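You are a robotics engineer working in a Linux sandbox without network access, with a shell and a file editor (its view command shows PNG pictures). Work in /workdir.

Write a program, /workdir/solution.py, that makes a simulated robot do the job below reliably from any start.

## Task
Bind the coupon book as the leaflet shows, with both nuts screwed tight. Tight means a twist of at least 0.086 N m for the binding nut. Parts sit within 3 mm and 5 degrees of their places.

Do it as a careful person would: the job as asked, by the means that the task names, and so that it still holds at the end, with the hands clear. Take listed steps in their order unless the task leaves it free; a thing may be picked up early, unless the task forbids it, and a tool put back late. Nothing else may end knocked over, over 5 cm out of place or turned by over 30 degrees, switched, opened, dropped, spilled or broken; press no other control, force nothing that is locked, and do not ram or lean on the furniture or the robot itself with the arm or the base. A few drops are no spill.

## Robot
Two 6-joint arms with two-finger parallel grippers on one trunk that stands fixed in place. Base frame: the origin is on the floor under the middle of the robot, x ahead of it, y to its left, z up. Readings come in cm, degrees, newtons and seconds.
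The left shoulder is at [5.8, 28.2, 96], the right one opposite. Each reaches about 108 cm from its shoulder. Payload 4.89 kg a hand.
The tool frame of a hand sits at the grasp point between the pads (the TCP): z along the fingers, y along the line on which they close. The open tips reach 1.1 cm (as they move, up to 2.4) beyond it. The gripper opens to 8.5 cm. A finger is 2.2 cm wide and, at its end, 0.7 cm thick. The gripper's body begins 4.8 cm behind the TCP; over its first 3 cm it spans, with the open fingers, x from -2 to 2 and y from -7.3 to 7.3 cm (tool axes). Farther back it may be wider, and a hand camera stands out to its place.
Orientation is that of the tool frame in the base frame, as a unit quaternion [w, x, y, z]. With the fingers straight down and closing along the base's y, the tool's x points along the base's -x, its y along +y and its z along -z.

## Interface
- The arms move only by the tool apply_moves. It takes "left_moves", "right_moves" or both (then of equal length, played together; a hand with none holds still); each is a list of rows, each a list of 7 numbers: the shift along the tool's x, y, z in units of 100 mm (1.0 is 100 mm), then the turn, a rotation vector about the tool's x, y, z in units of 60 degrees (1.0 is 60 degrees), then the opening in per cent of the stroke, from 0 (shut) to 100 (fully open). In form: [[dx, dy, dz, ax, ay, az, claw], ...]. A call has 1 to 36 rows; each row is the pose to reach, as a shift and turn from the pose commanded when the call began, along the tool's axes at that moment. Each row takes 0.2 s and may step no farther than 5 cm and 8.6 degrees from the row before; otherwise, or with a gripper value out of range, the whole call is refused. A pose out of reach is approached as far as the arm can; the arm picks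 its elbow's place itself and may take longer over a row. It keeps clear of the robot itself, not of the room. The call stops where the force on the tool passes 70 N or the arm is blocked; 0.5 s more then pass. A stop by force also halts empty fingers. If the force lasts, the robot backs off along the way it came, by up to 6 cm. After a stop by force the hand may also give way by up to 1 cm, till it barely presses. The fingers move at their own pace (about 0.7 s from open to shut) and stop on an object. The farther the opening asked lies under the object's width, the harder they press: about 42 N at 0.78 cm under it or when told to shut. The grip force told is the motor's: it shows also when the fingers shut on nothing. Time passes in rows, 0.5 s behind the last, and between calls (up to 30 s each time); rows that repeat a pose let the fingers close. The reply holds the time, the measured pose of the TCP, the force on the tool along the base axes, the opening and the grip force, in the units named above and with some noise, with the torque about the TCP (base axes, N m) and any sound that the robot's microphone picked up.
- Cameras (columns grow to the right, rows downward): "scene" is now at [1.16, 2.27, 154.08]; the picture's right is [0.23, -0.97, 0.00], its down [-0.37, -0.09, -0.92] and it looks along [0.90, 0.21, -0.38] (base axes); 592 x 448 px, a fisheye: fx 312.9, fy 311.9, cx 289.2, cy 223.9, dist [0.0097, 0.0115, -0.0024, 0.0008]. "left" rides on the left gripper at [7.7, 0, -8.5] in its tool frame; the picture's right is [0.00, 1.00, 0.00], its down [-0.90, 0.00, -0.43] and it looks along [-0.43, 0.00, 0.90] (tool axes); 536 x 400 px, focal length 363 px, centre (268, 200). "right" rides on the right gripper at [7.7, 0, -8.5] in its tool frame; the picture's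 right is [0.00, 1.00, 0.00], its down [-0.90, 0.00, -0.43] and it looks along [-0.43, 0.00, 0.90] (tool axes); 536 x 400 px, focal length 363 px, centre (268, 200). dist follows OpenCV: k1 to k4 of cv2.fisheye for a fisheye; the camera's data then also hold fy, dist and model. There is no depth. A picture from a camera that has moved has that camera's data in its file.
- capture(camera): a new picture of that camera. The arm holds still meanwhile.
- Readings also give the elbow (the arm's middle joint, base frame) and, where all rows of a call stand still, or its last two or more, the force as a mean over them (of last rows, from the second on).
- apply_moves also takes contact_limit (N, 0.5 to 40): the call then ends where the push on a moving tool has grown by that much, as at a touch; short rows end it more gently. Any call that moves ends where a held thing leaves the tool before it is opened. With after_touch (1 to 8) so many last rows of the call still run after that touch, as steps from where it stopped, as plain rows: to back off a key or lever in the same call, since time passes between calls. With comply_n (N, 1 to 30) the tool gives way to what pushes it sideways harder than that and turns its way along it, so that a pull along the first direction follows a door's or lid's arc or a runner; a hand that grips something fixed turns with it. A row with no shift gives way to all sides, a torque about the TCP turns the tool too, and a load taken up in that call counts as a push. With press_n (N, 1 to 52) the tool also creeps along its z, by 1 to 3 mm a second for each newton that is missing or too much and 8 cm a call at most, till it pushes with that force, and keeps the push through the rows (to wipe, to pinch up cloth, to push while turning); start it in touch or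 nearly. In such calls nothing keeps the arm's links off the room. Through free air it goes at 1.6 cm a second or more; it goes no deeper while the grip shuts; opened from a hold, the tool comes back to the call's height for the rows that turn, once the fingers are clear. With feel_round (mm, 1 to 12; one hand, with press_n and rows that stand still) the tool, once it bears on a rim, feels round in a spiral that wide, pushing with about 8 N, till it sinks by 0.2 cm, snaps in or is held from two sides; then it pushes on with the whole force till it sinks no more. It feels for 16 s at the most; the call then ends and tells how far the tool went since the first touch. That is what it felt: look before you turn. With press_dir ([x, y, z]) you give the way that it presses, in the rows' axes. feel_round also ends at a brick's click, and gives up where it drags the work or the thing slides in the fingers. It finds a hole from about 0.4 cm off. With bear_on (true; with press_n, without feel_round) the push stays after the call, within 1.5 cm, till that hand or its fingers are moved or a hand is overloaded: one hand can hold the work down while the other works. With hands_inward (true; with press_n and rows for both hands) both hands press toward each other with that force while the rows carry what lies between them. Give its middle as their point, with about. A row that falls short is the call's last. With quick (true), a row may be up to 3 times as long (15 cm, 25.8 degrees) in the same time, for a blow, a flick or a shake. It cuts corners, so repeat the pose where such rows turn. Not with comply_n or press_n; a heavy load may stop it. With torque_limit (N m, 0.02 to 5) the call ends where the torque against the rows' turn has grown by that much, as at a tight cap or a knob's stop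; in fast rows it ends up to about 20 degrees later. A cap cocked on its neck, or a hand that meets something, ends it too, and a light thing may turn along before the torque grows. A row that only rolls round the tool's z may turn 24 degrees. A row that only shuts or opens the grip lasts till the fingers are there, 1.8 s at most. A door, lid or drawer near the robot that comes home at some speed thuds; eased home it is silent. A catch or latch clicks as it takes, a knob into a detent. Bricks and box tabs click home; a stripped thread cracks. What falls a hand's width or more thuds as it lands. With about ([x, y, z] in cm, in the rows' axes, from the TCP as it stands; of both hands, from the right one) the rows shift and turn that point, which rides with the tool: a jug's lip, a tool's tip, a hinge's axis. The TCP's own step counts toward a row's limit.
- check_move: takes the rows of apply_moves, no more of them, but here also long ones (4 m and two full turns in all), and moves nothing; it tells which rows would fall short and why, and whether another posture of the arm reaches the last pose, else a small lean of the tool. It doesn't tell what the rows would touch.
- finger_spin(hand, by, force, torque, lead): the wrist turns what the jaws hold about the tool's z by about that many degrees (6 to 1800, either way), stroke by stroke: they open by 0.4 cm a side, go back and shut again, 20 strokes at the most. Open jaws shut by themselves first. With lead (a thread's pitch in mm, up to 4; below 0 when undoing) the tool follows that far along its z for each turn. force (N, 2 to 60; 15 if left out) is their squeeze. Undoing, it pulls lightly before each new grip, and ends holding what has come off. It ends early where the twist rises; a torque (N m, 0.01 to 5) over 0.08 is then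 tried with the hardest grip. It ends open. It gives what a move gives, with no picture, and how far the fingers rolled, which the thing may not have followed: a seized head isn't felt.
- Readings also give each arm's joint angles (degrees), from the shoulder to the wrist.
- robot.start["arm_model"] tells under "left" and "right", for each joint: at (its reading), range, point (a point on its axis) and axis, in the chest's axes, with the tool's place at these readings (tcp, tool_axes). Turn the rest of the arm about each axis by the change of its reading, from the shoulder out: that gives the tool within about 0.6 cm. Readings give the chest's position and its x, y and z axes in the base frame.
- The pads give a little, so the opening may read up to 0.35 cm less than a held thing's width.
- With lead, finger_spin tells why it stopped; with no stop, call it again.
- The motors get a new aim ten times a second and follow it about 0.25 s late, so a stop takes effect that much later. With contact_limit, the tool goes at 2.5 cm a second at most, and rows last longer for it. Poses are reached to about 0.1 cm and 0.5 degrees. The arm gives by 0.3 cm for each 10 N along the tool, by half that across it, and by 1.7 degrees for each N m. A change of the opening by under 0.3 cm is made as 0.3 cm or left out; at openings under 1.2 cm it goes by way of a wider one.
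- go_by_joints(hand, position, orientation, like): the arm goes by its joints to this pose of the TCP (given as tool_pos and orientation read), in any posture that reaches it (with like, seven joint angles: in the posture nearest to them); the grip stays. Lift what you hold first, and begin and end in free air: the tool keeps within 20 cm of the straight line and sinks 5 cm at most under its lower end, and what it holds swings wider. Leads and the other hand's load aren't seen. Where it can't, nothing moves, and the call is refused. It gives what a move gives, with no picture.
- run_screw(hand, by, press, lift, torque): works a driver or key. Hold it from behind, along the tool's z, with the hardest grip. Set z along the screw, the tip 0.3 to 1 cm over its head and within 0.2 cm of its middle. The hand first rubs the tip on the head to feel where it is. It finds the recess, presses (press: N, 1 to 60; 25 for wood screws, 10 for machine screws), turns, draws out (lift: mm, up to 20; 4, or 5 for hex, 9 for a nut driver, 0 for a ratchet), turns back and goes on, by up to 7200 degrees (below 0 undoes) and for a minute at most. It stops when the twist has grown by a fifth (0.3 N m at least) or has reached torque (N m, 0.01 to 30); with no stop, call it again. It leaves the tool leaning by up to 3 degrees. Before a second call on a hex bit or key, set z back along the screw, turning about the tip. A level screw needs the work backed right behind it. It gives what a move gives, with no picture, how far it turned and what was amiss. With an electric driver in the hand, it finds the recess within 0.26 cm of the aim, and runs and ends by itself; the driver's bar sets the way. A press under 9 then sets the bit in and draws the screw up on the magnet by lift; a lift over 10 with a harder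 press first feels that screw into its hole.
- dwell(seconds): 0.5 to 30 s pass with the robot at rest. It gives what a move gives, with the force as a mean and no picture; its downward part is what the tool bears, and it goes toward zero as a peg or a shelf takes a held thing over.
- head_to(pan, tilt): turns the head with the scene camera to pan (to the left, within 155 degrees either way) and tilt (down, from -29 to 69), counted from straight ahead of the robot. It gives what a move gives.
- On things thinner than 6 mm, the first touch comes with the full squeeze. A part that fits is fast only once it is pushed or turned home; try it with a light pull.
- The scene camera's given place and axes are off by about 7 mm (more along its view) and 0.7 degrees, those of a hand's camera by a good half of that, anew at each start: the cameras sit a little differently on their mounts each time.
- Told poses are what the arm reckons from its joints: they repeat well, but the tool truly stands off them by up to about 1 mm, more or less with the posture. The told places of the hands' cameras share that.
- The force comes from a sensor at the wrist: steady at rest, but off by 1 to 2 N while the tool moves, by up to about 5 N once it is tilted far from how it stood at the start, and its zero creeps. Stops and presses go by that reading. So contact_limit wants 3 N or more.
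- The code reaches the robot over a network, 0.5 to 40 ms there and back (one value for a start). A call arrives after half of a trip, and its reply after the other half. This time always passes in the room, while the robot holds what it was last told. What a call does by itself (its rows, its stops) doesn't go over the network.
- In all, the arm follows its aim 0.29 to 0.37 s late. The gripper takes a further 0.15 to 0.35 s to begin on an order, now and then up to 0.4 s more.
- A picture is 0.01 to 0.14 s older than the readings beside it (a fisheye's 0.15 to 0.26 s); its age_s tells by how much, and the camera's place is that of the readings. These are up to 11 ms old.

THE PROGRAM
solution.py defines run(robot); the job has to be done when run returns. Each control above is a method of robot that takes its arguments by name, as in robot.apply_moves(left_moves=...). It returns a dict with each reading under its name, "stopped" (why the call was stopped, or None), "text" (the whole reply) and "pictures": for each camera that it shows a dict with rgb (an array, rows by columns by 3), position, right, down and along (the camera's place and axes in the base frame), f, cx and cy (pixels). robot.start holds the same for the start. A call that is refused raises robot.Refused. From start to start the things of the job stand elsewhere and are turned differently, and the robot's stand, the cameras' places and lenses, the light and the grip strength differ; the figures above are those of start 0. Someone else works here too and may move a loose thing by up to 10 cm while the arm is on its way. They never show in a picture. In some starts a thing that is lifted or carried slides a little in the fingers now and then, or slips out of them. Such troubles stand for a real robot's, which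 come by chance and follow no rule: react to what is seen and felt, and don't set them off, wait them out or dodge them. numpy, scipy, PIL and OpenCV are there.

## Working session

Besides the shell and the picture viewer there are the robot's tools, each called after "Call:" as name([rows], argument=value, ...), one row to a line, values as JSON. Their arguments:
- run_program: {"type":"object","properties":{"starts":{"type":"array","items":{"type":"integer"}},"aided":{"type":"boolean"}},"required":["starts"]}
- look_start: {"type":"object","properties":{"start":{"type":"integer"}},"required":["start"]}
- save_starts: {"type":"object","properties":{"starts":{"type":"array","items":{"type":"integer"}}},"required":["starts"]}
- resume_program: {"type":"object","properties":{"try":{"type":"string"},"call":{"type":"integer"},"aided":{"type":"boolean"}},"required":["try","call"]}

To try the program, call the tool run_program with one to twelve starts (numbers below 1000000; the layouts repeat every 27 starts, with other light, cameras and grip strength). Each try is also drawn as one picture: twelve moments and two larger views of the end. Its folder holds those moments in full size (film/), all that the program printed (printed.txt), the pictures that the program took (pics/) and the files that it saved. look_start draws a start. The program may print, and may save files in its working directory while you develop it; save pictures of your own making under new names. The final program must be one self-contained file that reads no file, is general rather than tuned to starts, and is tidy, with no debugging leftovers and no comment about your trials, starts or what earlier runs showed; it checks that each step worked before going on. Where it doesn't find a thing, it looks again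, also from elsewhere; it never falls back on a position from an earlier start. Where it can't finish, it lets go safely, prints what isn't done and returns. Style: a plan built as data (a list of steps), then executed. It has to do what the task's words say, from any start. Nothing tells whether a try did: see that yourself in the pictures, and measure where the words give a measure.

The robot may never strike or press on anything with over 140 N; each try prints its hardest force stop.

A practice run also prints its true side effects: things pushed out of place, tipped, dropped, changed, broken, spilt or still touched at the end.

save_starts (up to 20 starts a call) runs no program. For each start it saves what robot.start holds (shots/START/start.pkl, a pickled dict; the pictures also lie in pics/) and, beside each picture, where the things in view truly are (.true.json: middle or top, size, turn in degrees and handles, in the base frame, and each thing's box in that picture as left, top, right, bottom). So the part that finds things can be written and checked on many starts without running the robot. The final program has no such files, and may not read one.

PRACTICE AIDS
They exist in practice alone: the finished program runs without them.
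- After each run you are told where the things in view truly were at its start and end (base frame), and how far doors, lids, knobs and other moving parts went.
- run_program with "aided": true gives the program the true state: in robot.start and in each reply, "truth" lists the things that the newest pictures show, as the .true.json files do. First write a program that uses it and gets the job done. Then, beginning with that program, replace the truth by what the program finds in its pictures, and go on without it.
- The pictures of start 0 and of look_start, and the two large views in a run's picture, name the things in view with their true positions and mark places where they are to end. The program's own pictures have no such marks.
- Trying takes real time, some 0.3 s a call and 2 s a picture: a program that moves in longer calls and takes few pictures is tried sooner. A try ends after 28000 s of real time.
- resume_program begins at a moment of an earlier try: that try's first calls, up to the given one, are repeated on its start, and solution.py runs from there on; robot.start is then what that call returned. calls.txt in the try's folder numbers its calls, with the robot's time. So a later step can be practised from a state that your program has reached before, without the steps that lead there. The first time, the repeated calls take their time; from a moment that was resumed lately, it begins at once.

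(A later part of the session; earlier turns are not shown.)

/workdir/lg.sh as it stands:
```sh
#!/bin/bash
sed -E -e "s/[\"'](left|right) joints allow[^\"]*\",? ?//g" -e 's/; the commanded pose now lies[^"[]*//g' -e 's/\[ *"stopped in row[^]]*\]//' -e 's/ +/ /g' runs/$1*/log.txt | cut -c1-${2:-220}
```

Call:
run_program(starts=[3])

```text
start 3: the program ran to its end; ended at 1103 s after 628 calls; force stops 0; side effects: none; picture: runs/017_start3/film.png
truly, at the start (base frame, cm): blue coupon middle [76.3, 16.7, 75.6], turned -90.0 degrees; green coupon middle [67.4, -26.3, 75.6], turned -90.0 degrees; yellow coupon middle [67.5, 16.7, 75.6], turned -90.0 degrees; pink coupon middle [76.2, -26.3, 75.6], turned -90.0 degrees; front cover middle [85.5, 16.7, 75.6], turned -90.0 degrees; binding bar middle [89.0, -27.1, 75.0], turned -89.0 degrees; binding nut middle [90.7, -12.3, 75.2], turned 70.0 degrees; binding nut middle [68.6, 0.3, 75.2], turned 27.0 degrees; back cover middle [78.7, -4.8, 76.0], turned -90.0 degrees; brown work board middle [78.7, -4.8, 74.7], turned -90.0 degrees
truly, at the end (base frame, cm): blue coupon middle [80.4, -5.3, 75.0], turned -81.0 degrees; green coupon middle [80.3, -5.3, 75.2], turned -81.0 degrees; yellow coupon middle [80.3, -5.3, 75.4], turned -81.0 degrees; pink coupon middle [80.4, -5.3, 75.6], turned -81.0 degrees; front cover middle [80.8, -5.2, 75.8], turned -81.0 degrees; binding bar middle [82.4, -4.9, 76.4], turned 99.0 degrees; binding nut middle [83.2, -9.8, 77.5], turned -56.0 degrees; binding nut middle [81.6, 0.0, 77.5], turned -109.0 degrees
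171 put the binding bar on the posts: the posts are not under the holes
304 nut tight with 0.14 N m
485 screw the second nut tight: the nut does not sit on the bar
519 screw the second nut tight: the post is not where it was
545 screw the second nut tight: the post is not where it was
569 screw the second nut tight: the post is not where it was
593 screw the second nut tight: the nut has slid in the fingers
617 screw the second nut tight: the nut has slid in the fingers
626 Not done: screw the second nut tight
```

```bash
cd /workdir && ./lg.sh 017 170 | awk '$1>=150 && $1<=520' | grep -v "see_load\|roll 5.0\|reply apply_moves.*force on the tool changed" | head -90
```

```text
150 posts_below True
158 is_seated front cover True [80.83 -4.88 74.9 -0. 0. -0.76]
158 choose_grip binding bar ('right', (1, 15, 1.8, 0), False)
161 see_plate binding bar True [ 89.02 -27.22 75.48 0.3 0.21 0.83]
164 close_on [ 0.01 -0.03 0.04] 1.6 16.9 [-0.3 0. -1.5]
168 measure_book True [80.74 -4.89 74.87 0. 0. 0.01]
171 posts_below False
171 PRINT put the binding bar on the posts: the posts are not under the holes
180 choose_grip binding bar ('right', (-1, 15, 1.8, 0), False)
183 see_plate binding bar True [ 89.06 -27.16 75.48 -0.11 -0.47 0.98]
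186 close_on [ 0.05 -0.02 -0.05] 1.6 16.4 [ 0.2 -0.7 -0.8]
191 measure_book True [80.76 -4.9 74.85 0. 0. 0.03]
194 posts_below True
202 is_seated binding bar True [80.73 -4.91 74.85 -0. -0. 0.04]
202 choose_post 1 right
208 hole_seen False [ 0.02 -0.05 1. ]
208 hole_seen False [-0.01 0.05 -1. ]
208 hole_seen False [ 0.02 -0.05 1. ]
208 hole_seen False [-0.01 0.05 -1. ]
208 see_nut True right [ 90.75 -12.4 75.15] [-0. 0. 1.]
208 straight_grip right (array([ 90.75, -12.4 , 77.4 ]), array([0., 0., 0.]))
213 close_on [-0.05 0.02 -0.02] 1.8 17.7 [-0.9 -0.5 -0.6]
217 nut_slide -0.042026565284155465
217 measure_book True [80.72 -4.94 74.99 0. 0. -0.09]
220 set_on_post [ 0.12 -0.02 2.6 ] 17.3
222 roll 230.0 False [80.82 -9.95 79.87] -115 [-0.4 -1.4 10.2] 0.0
227 grip_anew 0.45 [80.67 -9.96 80.31] 1.8 0.005
229 roll 230.0 False [80.8 -9.98 80.26] -115 [-1. -1.1 9.9] 0.04
234 grip_anew 0.4 [80.71 -9.99 80.3 ] 1.75 0.03
236 roll 230.0 False [80.78 -9.91 80.2 ] -115 [-0.3 -2.1 11.6] 0.03
241 grip_anew 0.35 [80.7 -9.94 80.28] 1.8 0.02
243 roll 230.0 False [80.81 -9.93 80.17] -115 [-1.6 -1.4 10.8] 0.01
248 grip_anew 0.3 [80.71 -9.96 80.21] 1.8 0.005
250 roll 230.0 False [80.78 -9.91 80.11] -115 [0. 0.5 9.4] 0.01
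255 grip_anew 0.24 [ 80.74 -10.01 80.25] 1.8 -0.005
257 roll 230.0 False [80.78 -9.94 80.15] -115 [-1.4 -0.2 11.3] 0.0
262 grip_anew 0.19 [80.67 -9.98 80.15] 1.75 0.015
264 roll 230.0 False [80.86 -9.96 80.06] -115 [-1.6 -1.9 9.8] 0.02
269 grip_anew 0.14 [80.63 -9.97 80.09] 1.75 0.0
271 roll 230.0 False [80.79 -9.96 80. ] -115 [-1.3 -1.1 8.9] 0.01
276 grip_anew 0.09 [80.74 -9.89 79.98] 1.8 0.005
278 reply apply_moves 501.0 stopped in row 17 (right hand): the torque grew by the amount asked; the commanded pose is now the measured on []
278 roll 230.0 True [80.81 -9.97 79.9 ] -64 [-1.7 -0.3 0.1] -0.07
283 grip_anew 0.0 [80.68 -9.97 79.88] 1.8 -0.005
298 measure_book True [81.04 -4.99 74.83 0. 0. -3.3 ]
304 hole_seen False [-0.02 0.01 1. ]
304 hole_seen False [ 0.03 -0.01 -1. ]
304 hole_seen False [-0.02 0.01 1. ]
304 hole_seen False [ 0.03 -0.01 -1. ]
304 see_nut True right [80.81 -9.96 77.39] [-0. -0. 1.]
304 nut_height -0.03681150943438638
304 PRINT nut tight with 0.14 N m
304 choose_post 0 right
310 hole_seen False [0.09 0. 1. ]
310 hole_seen False [-0.02 0. -1. ]
310 hole_seen False [0.09 0. 1. ]
310 hole_seen False [-0.02 0. -1. ]
310 see_nut True right [68.7 0.22 75.1 ] [0. 0. 1.]
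310 straight_grip right (array([68.7 , 0.22, 77.35]), array([0., 0., 0.]))
315 close_on [-0.01 -0.02 -0.01] 1.75 17.6 [-0.1 -0.6 -1. ]
319 nut_slide -0.06657489838230972
319 measure_book True [80.98 -4.93 74.89 -0. -0. -3.3 ]
321 set_on_post [-0. 0.06 2.65] 17.5
323 roll 230.0 False [81.28 0.06 79.77] -115 [-2.3 -2.2 9.4] 0.02
328 grip_anew 0.45 [81.29 0.12 80.28] 1.8 -0.005
330 roll 230.0 False [81.26 0.04 80.19] -115 [-2.8 -1.7 9.6] 0.02
335 grip_anew 0.4 [81.29 0.12 80.18] 1.8 -0.005
337 roll 230.0 False [81.28 0.07 80.13] -115 [-3.2 -2. 10. ] 0.01
342 grip_anew 0.35 [81.28 0.09 80.19] 1.75 0.005
344 roll 230.0 False [81.27 0.08 80.14] -115 [-2.9 -1.8 9.8] -0.01
349 grip_anew 0.3 [81.29 0.03 80.1 ] 1.8 0.0
351 roll 230.0 False [81.27 0.09 80.05] -115 [-3.7 -2.1 11.4] 0.02
356 grip_anew 0.24 [81.31 -0.01 80.07] 1.8 -0.01
358 roll 230.0 False [81.31 0.17 80.02] -115 [-3.1 0. 11.1] -0.02
363 grip_anew 0.19 [81.24 0.06 80.05] 1.8 0.005
365 roll 230.0 False [81.25 0.11 79.99] -115 [-3.2 -2.1 10. ] 0.01
370 grip_anew 0.14 [81.26 -0.01 79.88] 1.8 0.005
372 roll 230.0 False [81.28 0.11 79.85] -115 [-2.6 0.1 9.2] 0.01
377 grip_anew 0.09 [81.3 0.06 79.89] 1.8 -0.01
379 reply apply_moves 709.1 stopped in row 17 (right hand): the torque grew by the amount asked; the commanded pose is now the measured on []
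379 roll 230.0 True [81.24 0.14 79.84] -62 [-0.4 -0.6 0.7] -0.07
384 grip_anew 0.0 [81.32 0.07 79.78] 1.8 0.02
413 grip_anew 0.0 [81.3 0. 79.87] 1.8 0.015
442 grip_anew 0.0 [81.24 0.12 79.76] 1.85 0.02
471 grip_anew 0.0 [81.28 0.11 79.82] 1.8 -0.005
479 measure_book False [80.98 -4.93 74.89 -0. -0. -3.3 ]
481 measure_book True [81.05 -4.96 74.86 0. 0. -3.33]
483 measure_book True [81.2 -1.77 74.92 0. 0. -3.31]
485 see_nut False right [81.49 3.22 77.72] [0. 0. 1.]
485 nut_height None
```

```bash
cd /workdir && ./lg.sh 017 170 | awk '$1>=283 && $1<=480' | grep "roll 5.0" | awk '{printf "%s:%s(%s) ", $1,$NF,$7}' ; echo; ls runs/017_start3/pics/*.png | sed 's/.*\///' | tr '\n' ' ' | cut -c400-1500; sed -n '168,172p;476,486p' runs/017_start3/calls.txt
```

```text
285:0.04(79.88]) 286:0.07(79.88]) 287:0.1(79.88]) 288:0.11(79.87]) 289:0.11(79.86]) 290:0.1(79.86]) 291:0.13(79.85]) 292:0.1(79.85]) 293:0.17(79.86]) 386:0.06(79.77]) 387:0.05(79.77]) 388:0.05(79.77]) 389:0.09(79.77]) 390:0.09(79.77]) 391:0.13(79.77]) 392:0.12(79.77]) 393:0.14(79.77]) 394:0.09(79.78]) 395:0.0(79.81]) 396:0.06(79.83]) 397:0.08(79.82]) 398:0.04(79.81]) 399:0.09(79.79]) 400:0.08(79.78]) 401:0.11(79.78]) 402:0.19(79.79]) 403:0.07(79.81]) 404:0.07(79.84]) 405:0.06(79.86]) 406:0.08(79.86]) 407:0.08(79.87]) 408:0.09(79.86]) 415:0.11(79.89]) 416:0.09(79.9) 417:0.1(79.89]) 418:0.08(79.88]) 419:0.09(79.87]) 420:0.11(79.84]) 421:0.09(79.82]) 422:0.12(79.82]) 423:0.09(79.83]) 424:0.1(79.85]) 425:0.11(79.87]) 426:0.08(79.88]) 427:0.11(79.87]) 428:0.09(79.85]) 429:0.09(79.82]) 430:0.11(79.81]) 431:0.11(79.81]) 432:0.09(79.83]) 433:0.08(79.86]) 434:0.08(79.89]) 435:0.08(79.89]) 436:0.1(79.88]) 437:0.05(79.87]) 444:0.12(79.76]) 445:0.09(79.78]) 446:0.06(79.79]) 447:0.07(79.8) 448:0.02(79.8) 449:0.08(79.81]) 450:0.11(79.81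]) 451:0.12(79.82]) 452:0.13(79.82]) 453:0.11(79.84]) 454:0.12(79.86]) 455:0.07(79.88]) 456:0.1(79.87]) 457:0.14(79.86]) 458:0.08(79.84]) 459:0.07(79.81]) 460:0.11(79.81]) 461:0.11(79.81]) 462:0.11(79.83]) 463:0.09(79.85]) 464:0.07(79.88]) 465:0.05(79.89]) 466:0.09(79.88]) 473:0.13(79.83]) 474:0.13(79.86]) 
ng 099_right.png 101_right.png 108_right.png 112_left.png 118_left.png 120_left.png 123_left.png 125_left.png 128_left.png 134_left.png 138_right.png 143_right.png 146_right.png 149_right.png 151_right.png 158_right.png 161_left.png 167_left.png 169_left.png 173_left.png 175_left.png 177_left.png 179_left.png 181_left.png 188_left.png 191_right.png 197_right.png 199_right.png 202_right.png 216_right.png 221_right.png 225_right.png 228_right.png 230_right.png 236_right.png 239_right.png 241_right.png 243_right.png 245_right.png 253_right.png 341_right.png 343_right.png 345_right.png 347_right.png 349_right.png 352_right.png 354_right.png 356_right.png 363_right.png 531_right.png 533_right.png 535_right.png 537_right.png 543_left.png 545_left.png 547_left.png 550_right.png 552_right.png 554_right.png 556_right.png 558_right.png 561_right.png 564_left.png 572_left.png 586_left.png 588_left.png 590_left.png 592_left.png 599_left.png 610_left.png 612_left.png 614_left.png 617_left.png 624_left.png 635_left.png 637_left.png 639_left.png 641_left.png 649_left.png 660_left.png 662_left.png 66
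168 273.8 s capture
169 275.9 s apply_moves
170 277.3 s apply_moves
171 277.3 s capture
172 279.1 s apply_moves
476 839.0 s apply_moves
477 844.0 s apply_moves
478 846.9 s apply_moves
479 846.9 s capture
480 849.0 s apply_moves
481 849.0 s capture
482 851.0 s apply_moves
483 851.0 s capture
484 853.1 s apply_moves
485 853.1 s capture
486 854.5 s apply_moves
```

```bash
cd /workdir && wc -l src/*.py && cat build.sh log.py lg.sh && cat src/a_base.py
```

```text
  237 src/a_base.py
  420 src/b_vision.py
  335 src/c_bench.py
  226 src/d_stack.py
  301 src/e_nuts.py
   47 src/z_plan.py
 1566 total
#!/bin/bash
cd /workdir; cat src/*.py "$@" > solution.py; python3 -m py_compile solution.py


# ---- development logging (not part of the final program)
import builtins as _b, pickle as _pk, time as _tm
np.set_printoptions(precision=2, suppress=True, linewidth=170)
_log = []
_n = [0]
def LOG(*a):
    _log.append('%d ' % _n[0] + ' '.join(str(x) for x in a)); open('log.txt', 'a').write(_log[-1] + '\n')
def print(*a):
    LOG('PRINT', *a); _b.print(_n[0], *a)
class _Spy:
    def __init__(s, r): s.r = r; s.start = r.start; s.Refused = r.Refused
    def __getattr__(s, k):
        def f(**kw):
            _n[0] += 1
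            rep = getattr(s.r, k)(**kw)
            if rep.get('stopped') or 'sound' in rep.get('text', '').lower() or 'heard' in rep.get('text', '').lower() or k not in ('apply_moves', 'capture'):
                LOG('  reply', k, rep.get('time'), (rep.get('stopped') or '')[:110], [l for l in rep.get('text', '').split('\n') if not l.startswith(('left', 'right', 'time', 'chest', 'head', 'stopped'))])
            return rep
        return f
def _wrap(name, show):
    if name not in globals(): return
    g = globals()[name]
    def f(*a, **k):
        r = g(*a, **k)
        LOG(name, *show(r, *a, **k)); return r
    globals()[name] = f
_wrap('calibrate', lambda r, b, arm, p, pose: (arm.name, p.name, to_six(arm.mount)))
_wrap('touch', lambda r, b, arm, p: (p, r, arm.force))
_wrap('survey', lambda r, b: ('level', b.level, 'wall', b.wall, 'board', to_six(b.board), 'book', to_six(b.book), [(p.name, to_six(q)[[0,1,2,5]]) for p, q in b.loose.items()], [n.middle for n in b.nuts]))
_wrap('choose_grip', lambda r, b, p, *a: (p.name, None if r is None else (r.arm.name, r.style[1:], bool(r.grounded))))
_wrap('see_plate', lambda r, b, p, v: (p.name, r, to_six(b.loose[p])))
_wrap('see_load', lambda r, b, arm, v: (to_six(arm.load[1])[:3], to_six(arm.pose @ arm.load[1]), arm.opening, arm.squeeze, arm.force))
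_wrap('measure_book', lambda r, b, v, *a, **k: (r, to_six(b.book)))
_wrap('is_seated', lambda r, b, p, v: (p.name, r, to_six(b.book)))
_wrap('posts_below', lambda r, b, v: (r,))
_wrap('see_nut', lambda r, b, arm, n, o: (r, arm.name, n.middle, n.pose[:3, 2]))
_wrap('fit_nut_', lambda r, *a: (r[1],))
_wrap('hole_seen', lambda r, o, p: (r, p[:3, 2]))
_wrap('nut_slide', lambda r, *a: (r,))
_wrap('straight_grip', lambda r, b, arm, n: (arm.name, None if r is None else (r[:3, 3], tool_angles(r))))
_wrap('righting_grip', lambda r, b, n: (r[0].name, r[1][:3, 3], tool_angles(r[1]), r[2]))
_wrap('close_on', lambda r, b, arm, t, *a: (arm.pose[:3, 3] - t[:3, 3], arm.opening, arm.squeeze, arm.force))
_wrap('set_on_post', lambda r, b, arm, p: (arm.pose[:3, 3] - carry(b.book, TIPS[p]), arm.squeeze))
_wrap('grip_anew', lambda r, b, arm, p, h: (round(h, 2), arm.pose[:3, 3], arm.opening, r))
_wrap('nut_height', lambda r, *a: (r,))
_wrap('choose_post', lambda r, b: (r[0], r[1].name))
_roll = Arm.roll
def _roll2(s, by, *a, **k):
    r = _roll(s, by, *a, **k)
    if k.get('press_n'): LOG('  roll', by, r, s.pose[:3, 3], round(tool_angles(s.pose)[0]), s.force, s.moment[2])
    return r
Arm.roll = _roll2
for _s in PLAN: _s.action = globals()[_s.action.__name__]
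_run = run
def run(robot):
    _run(_Spy(robot))
    LOG('cpu', _tm.process_time())
#!/bin/bash
sed -E -e "s/[\"'](left|right) joints allow[^\"]*\",? ?//g" -e 's/; the commanded pose now lies[^"[]*//g' -e 's/\[ *"stopped in row[^]]*\]//' -e 's/ +/ /g' runs/$1*/log.txt | cut -c1-${2:-220}
"""Bind the coupon book: stack the leaves on the posts, add the bar, screw both nuts tight.

Lengths are in cm, angles in degrees, poses are 4 x 4 matrices in the base frame.
"""
from dataclasses import dataclass
from itertools import combinations, product

import cv2
import numpy as np
from scipy.ndimage import map_coordinates
from scipy.optimize import least_squares
from scipy.spatial import ConvexHull
from scipy.spatial.transform import Rotation


class Trouble(Exception):
    """A step did not work out."""


# ---------------------------------------------------------------- geometry

UP = np.array([0.0, 0.0, 1.0])


def shift(x=0.0, y=0.0, z=0.0):
    pose = np.eye(4)
    pose[:3, 3] = x, y, z
    return pose


def turn(x=0.0, y=0.0, z=0.0):
    pose = np.eye(4)
    pose[:3, :3] = Rotation.from_rotvec([x, y, z], degrees=True).as_matrix()
    return pose


def from_six(six):
    return shift(*six[:3]) @ turn(*six[3:])


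def to_six(pose):
    return np.r_[pose[:3, 3], Rotation.from_matrix(pose[:3, :3]).as_rotvec(degrees=True)]


def inverse(pose):
    return np.linalg.inv(pose)


def carry(pose, points):
    return np.asarray(points, float) @ pose[:3, :3].T + pose[:3, 3]


def placed(pose, position):
    """The same orientation at another position."""
    return shift(*(position - pose[:3, 3])) @ pose


def unit(vectors):
    return vectors / np.maximum(np.linalg.norm(vectors, axis=-1, keepdims=True), 1e-9)


def angle_between(a, b):
    return np.degrees(np.arccos(np.clip(unit(a) @ unit(b), -1, 1)))


def swing(a, b):
    """The least turn that takes direction a to direction b."""
    return turn(*unit(np.cross(a, b)) * angle_between(a, b))


def yaw_of(pose):
    return np.degrees(np.arctan2(pose[1, 0], pose[0, 0]))


def slope_of(pose):
    return angle_between(pose[:3, 2], UP)


def levelled(pose, z):
    return shift(pose[0, 3], pose[1, 3], z) @ turn(z=yaw_of(pose))


def box_points(xs, ys, zs):
    return np.array(list(product(xs, ys, zs)), float)


def circle(count):
    angles = np.arange(count) * 2 * np.pi / count
    return np.column_stack([np.cos(angles), np.sin(angles), 0 * angles])


# ---------------------------------------------------------------- the arms

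DOWN = turn(y=180)
STROKE = 8.55
FULL_STRETCH = 81.0
WRIST_LENGTH = 24.2
GIVE = 0.03


def tool_turn(yaw, tilt=0.0, roll=0.0):
    """Fingers down and the camera on the side opposite to yaw; tilt leans the wrist away from the camera."""
    return turn(z=yaw) @ turn(roll, tilt) @ DOWN


def tool_angles(pose):
    lean = swing(-UP, pose[:3, 2])
    yaw = yaw_of(inverse(lean) @ pose @ DOWN)
    roll, tilt = to_six(turn(z=-yaw) @ lean @ turn(z=yaw))[3:5]
    return np.array([yaw, tilt, roll])


def tip_reach(opening):
    """How far the finger tips stand out beyond the TCP: they swing on links of 5.7 cm."""
    sine = 0.643 - (8.5 - opening) / 11.4
    return 1.13 + 5.7 * (np.sqrt(1 - sine ** 2) - 0.766)


def finger_points(opening):
    """Points on the finger whose pad lies on the +y side of the tool."""
    pad, tip = opening / 2, tip_reach(opening)
    across = np.linspace(-1.1, 1.1, 5)
    return np.vstack([box_points(across, (pad, pad + 0.7), (tip, tip - 0.6, tip - 1.2)),
                      box_points(across, (pad, pad + 1.3), (tip - 1.8, tip - 2.7)),
                      box_points((-1.5, 1.5), (pad, pad + 2.2), (tip - 3.7,)),
                      box_points((-2.0, 2.0), (pad, pad + 3.1), (-4.8,))])


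def hand_points(opening):
    finger = finger_points(opening)
    body = box_points((-3.8, 0, 3.8), (-6.0, 0, 6.0), (-7.8, -14.0))
    camera = box_points((6.0, 10.0), (-2.5, 2.5), (-7.3, -11.0))
    return np.vstack([finger, finger * [1, -1, 1], body, camera])


class Arm:
    """One arm, moved by poses in the base frame."""

    def __init__(self, robot, name):
        self.robot, self.name = robot, name
        self.side = 1 if name == "left" else -1
        self.shoulder = np.add(robot.start["arm_model"][name]["point"][0], robot.start["chest position"])
        self.note(robot.start)
        self.aim = self.pose
        self.asked = STROKE
        self.eye = inverse(self.pose) @ told_pose(robot.start["pictures"][name])
        self.mount, self.calibrated = np.eye(4), False
        self.load = None

    def note(self, reply):
        w, x, y, z = reply[self.name + "_orientation"]
        self.pose = shift(*reply[self.name + "_tool_pos"])
        self.pose[:3, :3] = Rotation.from_quat([x, y, z, w]).as_matrix()
        self.opening = reply[self.name + "_grip_width"]
        self.squeeze = reply[self.name + "_grasp_force"]
        self.force = np.array(reply[self.name + "_wrist_force"])
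        self.moment = np.array(reply[self.name + "_moment"])
        self.reply = reply

    def stretch(self, pose):
        """The span of upper arm and forearm that a tool pose needs."""
        wrist = pose[:3, 3] - WRIST_LENGTH * pose[:3, 2] - self.shoulder
        heading = np.arctan2(wrist[1], wrist[0]) + self.side * np.arcsin(13.3 / np.hypot(*wrist[:2]))
        across = np.array([-np.sin(heading), np.cos(heading), 0.0])
        span = wrist - 10.0 * unit(np.cross(pose[:3, 2], across))
        return np.linalg.norm(span - across * (span @ across))

    def reaches(self, pose, spare=0.0):
        return self.stretch(pose) <= FULL_STRETCH - spare and abs(tool_angles(pose)[0]) < 136

    def drawn_in(self, pose):
        """The pose itself, or the nearest one toward the shoulder that the arm can reach."""
        while self.stretch(pose) > FULL_STRETCH + 0.4:
            pose = shift(*0.3 * unit((self.shoulder - pose[:3, 3]) * [1, 1, 0])) @ pose
        return pose

    def follow(self, poses, **options):
        """Run through poses in one call; True if something stopped the hand."""
        claw = float(np.clip(100 * self.asked / STROKE, 0, 100))
        rows = [(to_six(inverse(self.aim) @ pose) / [10, 10, 10, 60, 60, 60]).tolist() + [claw]
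                for pose in poses]
        self.note(self.robot.apply_moves(**{self.name + "_moves": rows}, **options))
        stopped = self.reply["stopped"] is not None
        off = to_six(inverse(poses[-1]) @ self.pose)
        unloaded = np.linalg.norm(self.force) < 3
        if options.get("press_n") and not stopped:
            self.aim = self.pose @ shift(z=GIVE * options["press_n"])
        elif stopped or np.linalg.norm(off[:3]) > (0.2 if unloaded else 1.0):
            self.aim = self.pose
        else:
            self.aim = poses[-1] @ from_six(off * 0.3 * unloaded)
        return stopped

    def line(self, start, goal, step):
        angles = tool_angles(start)
        way, turning = goal[:3, 3] - start[:3, 3], tool_angles(goal) - angles
        count = int(max(np.linalg.norm(way) / step, np.abs(turning).sum() / 7.5)) + 1
        return [self.drawn_in(shift(*start[:3, 3] + way * t) @ tool_turn(*angles + turning * t))
                for t in np.arange(1, count + 1) / count]

    def move(self, *goals, step=3.0, settle=2, **options):
        """Go along straight lines through the goals; True if something stopped the hand."""
        poses = []
        for goal in goals:
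            start = poses[-1] if poses else self.aim
            if goal is goals[-1] or not np.allclose(goal, start, atol=0.01):
                poses += self.line(start, goal, step)
        poses += poses[-1:] * settle
        for first in range(0, len(poses), 22):
            if self.follow(poses[first:first + 22], **options):
                return True
        return False

    def feel(self, goal, force=4.0, step=0.4):
        """Go gently to the goal; True if the hand touched something on the way."""
        return self.move(goal, step=step, contact_limit=force)

    def roll(self, by, step=20.0, settle=2, **options):
        """Turn about the fingers' axis, clockwise from behind; True if something stopped the hand."""
        angles = np.linspace(0, by, int(abs(by) / step) + 2)[1:].tolist() + [by] * settle
        return self.follow([self.aim @ turn(z=angle) for angle in angles], **options)

    def set_fingers(self, opening):
        self.asked = min(opening, STROKE)
        self.follow([self.aim] * 4)

    def holds(self):
        return self.opening > max(self.asked + 0.2, 1.0) and self.squeeze > 5

    def aimed(self, orientation, point, seen_at):
        """The tool pose with this orientation whose camera has the point at seen_at (right, down, along)."""
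        orientation = placed(orientation, np.zeros(3))
        return placed(orientation, point - carry(orientation @ self.eye @ self.mount, seen_at))

    def look(self):
        picture = self.robot.capture(camera=self.name)["pictures"][self.name]
        return View(picture, self.mount, self.pose, self.opening, self.load)
```

```bash
cd /workdir && cat src/b_vision.py
```

```text
# ---------------------------------------------------------------- pictures

BOARD_HUE = np.array([0.20, -0.26])


def told_pose(picture):
    pose = shift(*picture["position"])
    pose[:3, :3] = np.array([picture["right"], picture["down"], picture["along"]]).T
    return pose


def hue_of(rgb):
    """Red and blue against green, on a log scale: the same in light and shade."""
    logs = np.log(np.maximum(rgb, 0) + 6)
    return logs[..., ::2] - logs[..., 1:2]


class View:
    """A hand camera's picture, with the colour cast taken out and the hand's own fingers masked."""

    def __init__(self, picture, mount, tool, opening, load=None):
        self.told, self.tool = told_pose(picture), tool
        self.set_mount(mount)
        self.focal, self.centre = picture["f"], np.array([picture["cx"], picture["cy"]])
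        self.rgb = cv2.GaussianBlur(np.asarray(picture["rgb"], np.float32), (0, 0), 0.7)
        hue = hue_of(self.rgb)
        self.light = np.log(self.rgb + 6).mean(axis=2)
        brown = (np.abs(hue - BOARD_HUE).max(axis=2) < 0.15) & (self.light > 3.8)
        cast = np.median(hue[brown], axis=0) - BOARD_HUE if brown.mean() > 0.1 else 0.0
        self.hue = (hue - cast).astype(np.float32)
        self.free = np.zeros(self.light.shape, np.uint8)
        self.free[3:-3, 3:-3] = 1
        for side in (1, -1):
            self.blank(self.free, carry(tool, finger_points(opening) * [1, side, 1]))
        self.free_of_fingers = self.free.copy()
        self.held = load[0] if load else None
        if load:
            self.blank(self.free, carry(tool @ load[1], load[0].corners))

    def set_mount(self, mount):
        self.pose = self.told @ mount
        self.to_camera = inverse(self.pose)

    def project(self, points):
        seen = carry(self.to_camera, points)
        return seen[..., :2] / np.maximum(seen[..., 2:], 1.0) * self.focal + self.centre

    def scale_at(self, point):
        """Pixels to the cm."""
        return self.focal / max(carry(self.to_camera, point)[2], 1.0)

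    def on_plane(self, pixels, z):
        rays = np.insert((np.asarray(pixels, float) - self.centre) / self.focal, 2, 1.0, axis=-1)
        rays = rays @ self.pose[:3, :3].T
        return self.pose[:3, 3] + rays * (z - self.pose[2, 3]) / np.minimum(rays[..., 2:], -0.3)

    def blank(self, mask, points):
        hull = cv2.convexHull(np.round(self.project(points)).astype(np.int32))
        cv2.fillConvexPoly(mask, hull, 0)
        cv2.polylines(mask, [hull], True, 0, 9)

    def shows(self, pixels, thing=None):
        free = self.free_of_fingers if thing is self.held else self.free
        return sample(free, pixels, order=0) > 0

    def likeness(self, hue, spread=0.16):
        return np.exp(-((self.hue - np.float32(hue)) ** 2).sum(axis=2) / (2 * spread ** 2))

    def from_above(self, image, z, cell):
        """The image laid onto the level plane z; also the x and y of its first cell."""
        rows, columns = self.light.shape
        corners = self.on_plane([(0, 0), (columns, 0), (0, rows), (columns, rows)], z)[:, :2]
        low = np.maximum(corners.min(axis=0), self.pose[:2, 3] - 45)
        high = np.minimum(corners.max(axis=0), self.pose[:2, 3] + 45)
        x, y = np.meshgrid(np.arange(low[0], high[0], cell), np.arange(low[1], high[1], cell))
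        pixels = self.project(np.dstack([x, y, np.full_like(x, z)])).astype(np.float32)
        return cv2.remap(image.astype(np.float32), pixels, None, cv2.INTER_LINEAR), low


def sample(image, pixels, order=1):
    where = [pixels[..., 1], pixels[..., 0]]
    if image.ndim == 2:
        return map_coordinates(image, where, order=order)
    return np.stack([map_coordinates(image[..., k], where, order=order) for k in range(image.shape[2])], -1)


# ---------------------------------------------------------------- the parts

HOLES = np.array([[0.0, 5.0, 0.0], [0.0, -5.0, 0.0]])
HOLE_RADIUS = 0.3
POST_RADIUS, POST_HEIGHT = 0.25, 2.5
TIPS = HOLES + POST_HEIGHT * UP


class Plate:
    """A flat part. Its frame lies on its top face, midway between the holes, with x toward the spine."""

    def __init__(self, name, hue, spine, fore, half, thick, tab=None, punched=True):
        self.name, self.hue, self.thick, self.tab, self.punched = name, hue, thick, tab, punched
        self.spine, self.fore, self.half = spine, fore, half
        outline = [(-fore, -half), (spine, -half), (spine, half), (-fore, half)]
        if tab is not None:
            outline += [(-fore, tab + 1.5), (-fore - 0.8, tab + 1.5), (-fore - 0.8, tab - 1.5), (-fore, tab - 1.5)]
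        self.outline = np.insert(np.array(outline), 2, 0.0, axis=1)
        self.corners = np.vstack([self.outline, self.outline - thick * UP])
        self.middle = np.array([(spine - fore) / 2, 0.0, -thick / 2])
        points, normals = [], []
        for a, b in zip(self.outline, np.roll(self.outline, -1, axis=0)):
            length = np.linalg.norm(b - a)
            for along in np.linspace(0.3, length - 0.3, int(length / 0.4)):
                points.append(a + unit(b - a) * along)
                normals.append(np.cross(unit(b - a), UP))
        self.on_hole = np.arange(len(points) + 32 * punched) >= len(points)
        for hole, outward in product(HOLES[:2 * punched], circle(16)):
            points.append(hole + HOLE_RADIUS * outward)
            normals.append(-outward)
        self.points, self.normals = np.array(points), np.array(normals)

    def fore_at(self, y):
        return self.fore + (0.8 if self.tab is not None and abs(y - self.tab) < 2.6 else 0.0)

    def likeness(self, view):
        return view.likeness(self.hue)

    def contour(self, eye, reach):
        """Edge points and their outward directions; a side that faces the eye blurs its edge."""
        facing = (unit(eye - self.points) * self.normals).sum(axis=1)
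        use = ((reach > 0.2) | (facing * self.thick < 0.025)) & ((reach < 0.35) | ~self.on_hole)
        return self.points[use], self.normals[use], np.cross(UP, self.normals[use])

    def template(self, yaw, cell):
        """+1 on the part, -1 round it and in its holes, as seen from above."""
        size = int(9.5 / cell)
        x, y = np.meshgrid(*[np.arange(-size, size + 1) * cell] * 2)
        local = carry(turn(z=-yaw), np.dstack([x, y, 0 * x]))
        inside = np.zeros(x.shape, np.uint8)
        corners = np.round((carry(turn(z=yaw), self.outline)[:, :2] / cell + size) * 16).astype(np.int32)
        cv2.fillPoly(inside, [corners], 1, shift=4)
        band = cv2.dilate(inside, np.ones((5, 5), np.uint8)) - inside
        weights = inside / inside.sum() - band / band.sum()
        in_hole = np.hypot(local[..., 0], np.abs(local[..., 1]) - HOLES[0, 1]) < HOLE_RADIUS
        weights[in_hole] -= 0.15 / in_hole.sum()
        return weights.astype(np.float32)

    def guesses(self, view, z, cell=0.25):
        """The places on the level plane z that look most like the part."""
        likeness = self.likeness(view) * view.free
        if likeness.sum() < 500:
            return []
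        image, corner = view.from_above(likeness - 0.3 * view.free, z, cell)
        yaws = np.arange(0, 360, 5)
        scores = np.array([cv2.filter2D(image, -1, self.template(yaw, cell), borderType=cv2.BORDER_CONSTANT)
                           for yaw in yaws])
        found = []
        while len(found) < 4 and scores.max() > 0.35:
            k, row, column = np.unravel_index(scores.argmax(), scores.shape)
            found.append(shift(*corner + cell * np.array([column, row]), z) @ turn(z=yaws[k]))
            alike = np.abs((yaws - yaws[k] + 180) % 360 - 180) < 90
            scores[alike, max(row - 20, 0):row + 20, max(column - 20, 0):column + 20] = 0
        return found


class Bar(Plate):
    """The bar has the hue of board and table; it is told by its two dark holes."""

    def likeness(self, view):
        return view.likeness(self.hue, 0.12) * (view.light > 3.7)

    def guesses(self, view, z, cell=0.08):
        light, corner = view.from_above(view.light, z, cell)
        wood, _ = view.from_above(self.likeness(view) * view.free, z, cell)
        ring = np.zeros((17, 17), np.uint8)
        cv2.circle(ring, (8, 8), 7, 1)
        depth = cv2.erode(light, ring) - cv2.blur(light, (3, 3))
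        dark = (depth > 0.25) & (cv2.filter2D(wood, -1, ring / ring.sum()) > 0.6)
        centres = cv2.connectedComponentsWithStats(dark.astype(np.uint8))[3][1:] * cell + corner
        return [shift(*(a + b) / 2, z) @ turn(z=np.degrees(np.arctan2(*(b - a)[::-1])) - 90)
                for a, b in combinations(centres, 2) if abs(np.linalg.norm(b - a) - 10) < 0.5]


PURPLE = (0.21, 0.67)
BACK = Plate("back cover", PURPLE, 0.9, 4.9, 7.6, 0.3, punched=False)
BLUE = Plate("blue coupon", (-0.36, 0.31), 0.8, 4.1, 7.4, 0.2, tab=-5.4)
GREEN = Plate("green coupon", (-0.46, -0.43), 0.8, 4.1, 7.4, 0.2, tab=-1.8)
YELLOW = Plate("yellow coupon", (0.09, -0.85), 0.8, 4.1, 7.4, 0.2, tab=1.8)
PINK = Plate("pink coupon", (0.38, 0.19), 0.8, 4.1, 7.4, 0.2, tab=5.4)
FRONT = Plate("front cover", PURPLE, 0.9, 4.2, 7.6, 0.3)
BAR = Bar("binding bar", (0.18, -0.28), 0.8, 0.8, 7.4, 0.9)
BESIDE_BAR = Plate("front cover", PURPLE, -0.8, 4.2, 7.6, 0.3, punched=False)
HEARTS = np.array([[-2.45, 5.5, 0.0], [-2.45, -5.5, 0.0]])
BOARD = Plate("work board", BOARD_HUE, 15.5, 15.5, 35.0, 0.6, punched=False)
LAYERS = [BACK, BLUE, GREEN, YELLOW, PINK, FRONT, BAR]


def seat_of(plate):
    """The plate's place in the finished book, in the back cover's frame."""
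    return shift(z=sum(layer.thick for layer in LAYERS[1:LAYERS.index(plate) + 1]))


# ---------------------------------------------------------------- fitting the parts to pictures

@dataclass
class Edges:
    """Points of a part (in its own frame) and the edges that one picture has for them."""
    view: View
    points: np.ndarray
    pixels: np.ndarray
    across: np.ndarray
    sought: int

    def misses(self, pose):
        return ((self.view.project(carry(pose, self.points)) - self.pixels) * self.across).sum(axis=1)


def trace(thing, view, pose, reach):
    """Look across each expected edge, up to reach, for a sharp change that has the thing's colour inside."""
    points, normals, tangents = thing.contour(carry(inverse(pose), view.pose[:3, 3]), reach)
    pixels, outward, onward = (view.project(carry(pose, points + 0.01 * way)) for way in (0, normals, tangents))
    across = unit(onward - pixels)[:, ::-1] * [1, -1]
    across *= np.sign(((outward - pixels) * across).sum(axis=1))[:, None]
    shown = view.shows(pixels, thing)
    points, pixels, across = points[shown], pixels[shown], across[shown]
    image, likeness = view.rgb, thing.likeness(view)
    span = max(reach * view.scale_at(pose[:3, 3]), 2.5)
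    steps = np.arange(-span - 0.5, span + 0.6, 0.5)
    lines = pixels[:, None] + steps[:, None] * across[:, None]
    change = sample(image, lines + 0.5 * across[:, None]) - sample(image, lines - 0.5 * across[:, None])
    slope = np.linalg.norm(change, axis=-1)
    inner = sample(likeness, lines - 2.5 * across[:, None])
    score = slope * np.minimum(inner * 2, 1) * np.exp(-0.5 * (steps / span) ** 2)
    peak = (slope[:, 1:-1] >= slope[:, :-2]) & (slope[:, 1:-1] > slope[:, 2:])
    score = score[:, 1:-1] * peak
    row, best = np.arange(len(points)), score.argmax(axis=1)
    before, top, after = (slope[row, best + k] for k in range(3))
    fine = 0.25 * (before - after) / np.minimum(before - 2 * top + after, -1e-6)
    found = pixels + (steps[best + 1] + fine)[:, None] * across
    good = score[row, best] > 4.0
    return Edges(view, points[good], found[good], across[good], len(points))


@dataclass
class Fit:
    pose: np.ndarray
    edges: list

    @property
    def matched(self):
        return sum(int((np.abs(e.misses(self.pose)) < 0.9).sum()) for e in self.edges)

    @property
    def quality(self):
        """The share of the edges in view that lie where the pose puts them."""
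        return self.matched / max(sum(e.sought for e in self.edges), 40)


LYING = (5.0, 5.0, 0.1, 0.3, 0.3, 30.0)
ANYHOW = (5.0, 5.0, 1.0, 10.0, 10.0, 30.0)
NEAR = (0.5, 0.3, 0.15, 0.08)
WIDE = (0.9,) + NEAR


def fit(thing, views, guess, doubt=LYING, reaches=NEAR):
    """Move the guess till the thing's edges lie on those of the views; doubt is how far it may be off."""
    six = np.zeros(6)
    for reach in reaches:
        edges = [trace(thing, view, guess @ from_six(six), reach) for view in views]

        def misses(trial):
            pose = guess @ from_six(trial)
            return np.concatenate([e.misses(pose) for e in edges])

        six = settle(misses, six, np.array(doubt), softness=0.4 + 4 * reach)
    return Fit(guess @ from_six(six), edges)


def settle(misses, start, doubt, softness):
    """Least squares that discounts stray edges and keeps the unknowns near zero as far as they are in doubt."""
    def residuals(trial):
        off = misses(trial)
        return np.r_[np.sign(off) * softness * np.sqrt(np.log1p((off / softness) ** 2)), 0.7 * trial / doubt]

    return least_squares(residuals, start, method="lm", max_nfev=12 * len(start), xtol=1e-4, ftol=1e-4).x


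def best_fit(thing, views, guesses, doubt=ANYHOW, least=0.85):
    """The guess that fits best, or None if none fits well."""
    best = None
    for guess in guesses:
        found = fit(thing, views, guess, doubt, WIDE)
        if found.quality >= least and (best is None or found.matched > best.matched):
            best = found
            if found.quality > 0.95 and found.matched > 0.8 * len(thing.points):
                break
    return best


def find_disc(view, pose, radius, reach, bright):
    """The best match for an even disc in a contrasting rim, near the pose and in its plane: (middle, contrast)."""
    steps = np.linspace(-reach, reach, int(reach / 0.0075) + 1)
    centres = box_points(steps, steps, (0,))
    glow = np.sqrt(view.rgb[..., :2].mean(axis=2)) * (1 if bright else -1)
    core, inner, outer = (sample(glow, view.project(carry(pose, centres[:, None] + radius * share * circle(16))))
                          for share in (0.3, 0.7, 1.32))
    contrast = np.sort(inner - outer, axis=1)[:, :12].mean(axis=1) - np.hstack([core, inner]).std(axis=1)
    return carry(pose, centres[contrast.argmax()]), contrast.max()


def find_tip(view, point, reach=0.21):
    """The pixel of a post's flat, bright end near the point; None if there is none."""
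    middle, contrast = find_disc(view, shift(*point), 0.17, reach, bright=True)
    whole = view.shows(view.project(middle + POST_RADIUS * circle(8)), view.held).all()
    return view.project(middle) if whole and contrast > 0.25 else None


def fit_posts(view, book, posts=(0, 1)):
    """The back cover's pose, set right by the ends of these posts; None unless they all show."""
    tips = TIPS[list(posts)]
    pixels = [find_tip(view, tip) for tip in carry(book, tips)]
    if any(pixel is None for pixel in pixels):
        return None

    def misses(six):
        return (view.project(carry(book @ from_six(six), tips)) - pixels).ravel()

    if not pixels:
        return book
    doubt = (2.0, 2.0, 0.1, 0.01, 0.01, 20.0) if len(pixels) == 2 else (2.0, 2.0, 0.01, 0.01, 0.01, 0.5)
    six = settle(misses, np.zeros(6), np.array(doubt), 5.0)
    return book @ from_six(six) if np.abs(misses(six)).max() < 1.0 else None


# ---------------------------------------------------------------- the nuts

NUT_RADIUS, NUT_HEIGHT = 0.95, 1.2
NUT_PROFILE = ((0.84, -0.6), (0.92, -0.52), (0.92, 0.0), (0.89, 0.46), (0.2, 0.6))


class Nut:
    """A cap nut. Its frame lies in its middle, with z toward the closed top."""
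    name = "binding nut"
    corners = np.vstack([radius * circle(36) + height * UP for radius, height in NUT_PROFILE])

    def __init__(self, pose):
        self.pose = pose

    @property
    def middle(self):
        return self.pose[:3, 3]

    @property
    def upright(self):
        return slope_of(self.pose) < 1


def brass(view):
    """+1 where the picture has the hue of brass, -1 elsewhere."""
    return np.clip((-0.5 - view.hue[..., 1]) / 0.08, -1, 1) - 2.0 * (view.hue[..., 0] < -0.15)


def brass_spots(view, z, others):
    """The middles of nut-sized brass patches, laid onto the level plane z; others are known yellow shapes."""
    patches = (brass(view) > 0) * view.free
    for points in others:
        view.blank(patches, points)
    patches = cv2.morphologyEx(patches, cv2.MORPH_OPEN, np.ones((3, 3)))
    _, _, stats, centres = cv2.connectedComponentsWithStats(patches)
    spots = view.on_plane(centres[1:], z)
    return [spot for spot, area in zip(spots, stats[1:, cv2.CC_STAT_AREA]) if 1.3 < area / view.scale_at(spot) ** 2 < 5.5]


def brass_outline(view, point):
    """Pixels on the outline of the brass patch that covers the point."""
    radii = np.arange(0.3, 1.8, 0.015) * view.scale_at(point)
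    rays = view.project(point) + radii[:, None] * circle(36)[:, None, :2]
    ends = np.cumsum(sample(brass(view), rays), axis=1).argmax(axis=1)
    pixels = rays[np.arange(36), ends]
    return pixels[(ends > 4) & (ends < len(radii) - 5) & view.shows(pixels, view.held)]


def outline_misses(view, pixels, pose):
    """How far, in cm, outline pixels lie outside the silhouette of a nut."""
    directions = circle(72)[:, :2].T
    extent = (view.project(carry(pose, Nut.corners)) @ directions).max(axis=0)
    return (pixels @ directions - extent).max(axis=1) / view.scale_at(pose[:3, 3])


def fit_nut(outlines, guess, doubt):
    """The pose that fits the outlines, given as (view, pixels), and its mean miss in cm."""
    def misses(trial):
        pose = guess @ from_six([*trial[:5], 0.0])
        return 25 * (np.concatenate([outline_misses(*outline, pose) for outline in outlines]) - trial[5])

    solved = np.zeros(6)
    for softness in (5.0, 1.0):
        solved = settle(misses, solved, np.array([*doubt, 0.02]), softness)
    return guess @ from_six([*solved[:5], 0.0]), np.minimum(np.abs(misses(solved)) / 25, 0.15).mean()


def shape_nut(outlines, middle):
    """The pose of a nut that may stand, lean or lie; None if the outlines are not those of a nut."""
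    free = (1.0, 1.0, 1.0, 60.0, 60.0)
    leans = [turn()] + [turn(z=yaw) @ turn(y=slope) for slope in (45, 90) for yaw in range(0, 360, 90)]
    pose, miss = min((fit_nut(outlines, shift(*middle) @ lean, free) for lean in leans), key=lambda found: found[1])
    if miss > 0.06:
        return None
    ways = [fit_nut(outlines, pose @ turn(x=angle), free) for angle in (0, 180)]
    pose = min(ways, key=lambda way: way[1] - 0.02 * hole_seen(outlines, way[0]))[0]
    if not 13 < slope_of(pose) < 167:
        holed = max(hole_seen(outlines, way[0]) for way in ways)
        pose = fit_nut(outlines, shift(*pose[:3, 3]) @ turn(x=180 * holed), (1.0, 1.0, 1.0, 0.01, 0.01))[0]
    return pose


def hole_seen(outlines, pose):
    """Whether a picture that looks onto the nut's underside shows the dark hole in it."""
    under = pose @ shift(z=-NUT_HEIGHT / 2)
    facing = [view for view, _ in outlines if angle_between(view.pose[:3, 3] - under[:3, 3], -under[:3, 2]) < 65]
    return bool(facing) and np.mean([find_disc(view, under, 0.27, 0.2, bright=False)[1] for view in facing]) > 0.5
```

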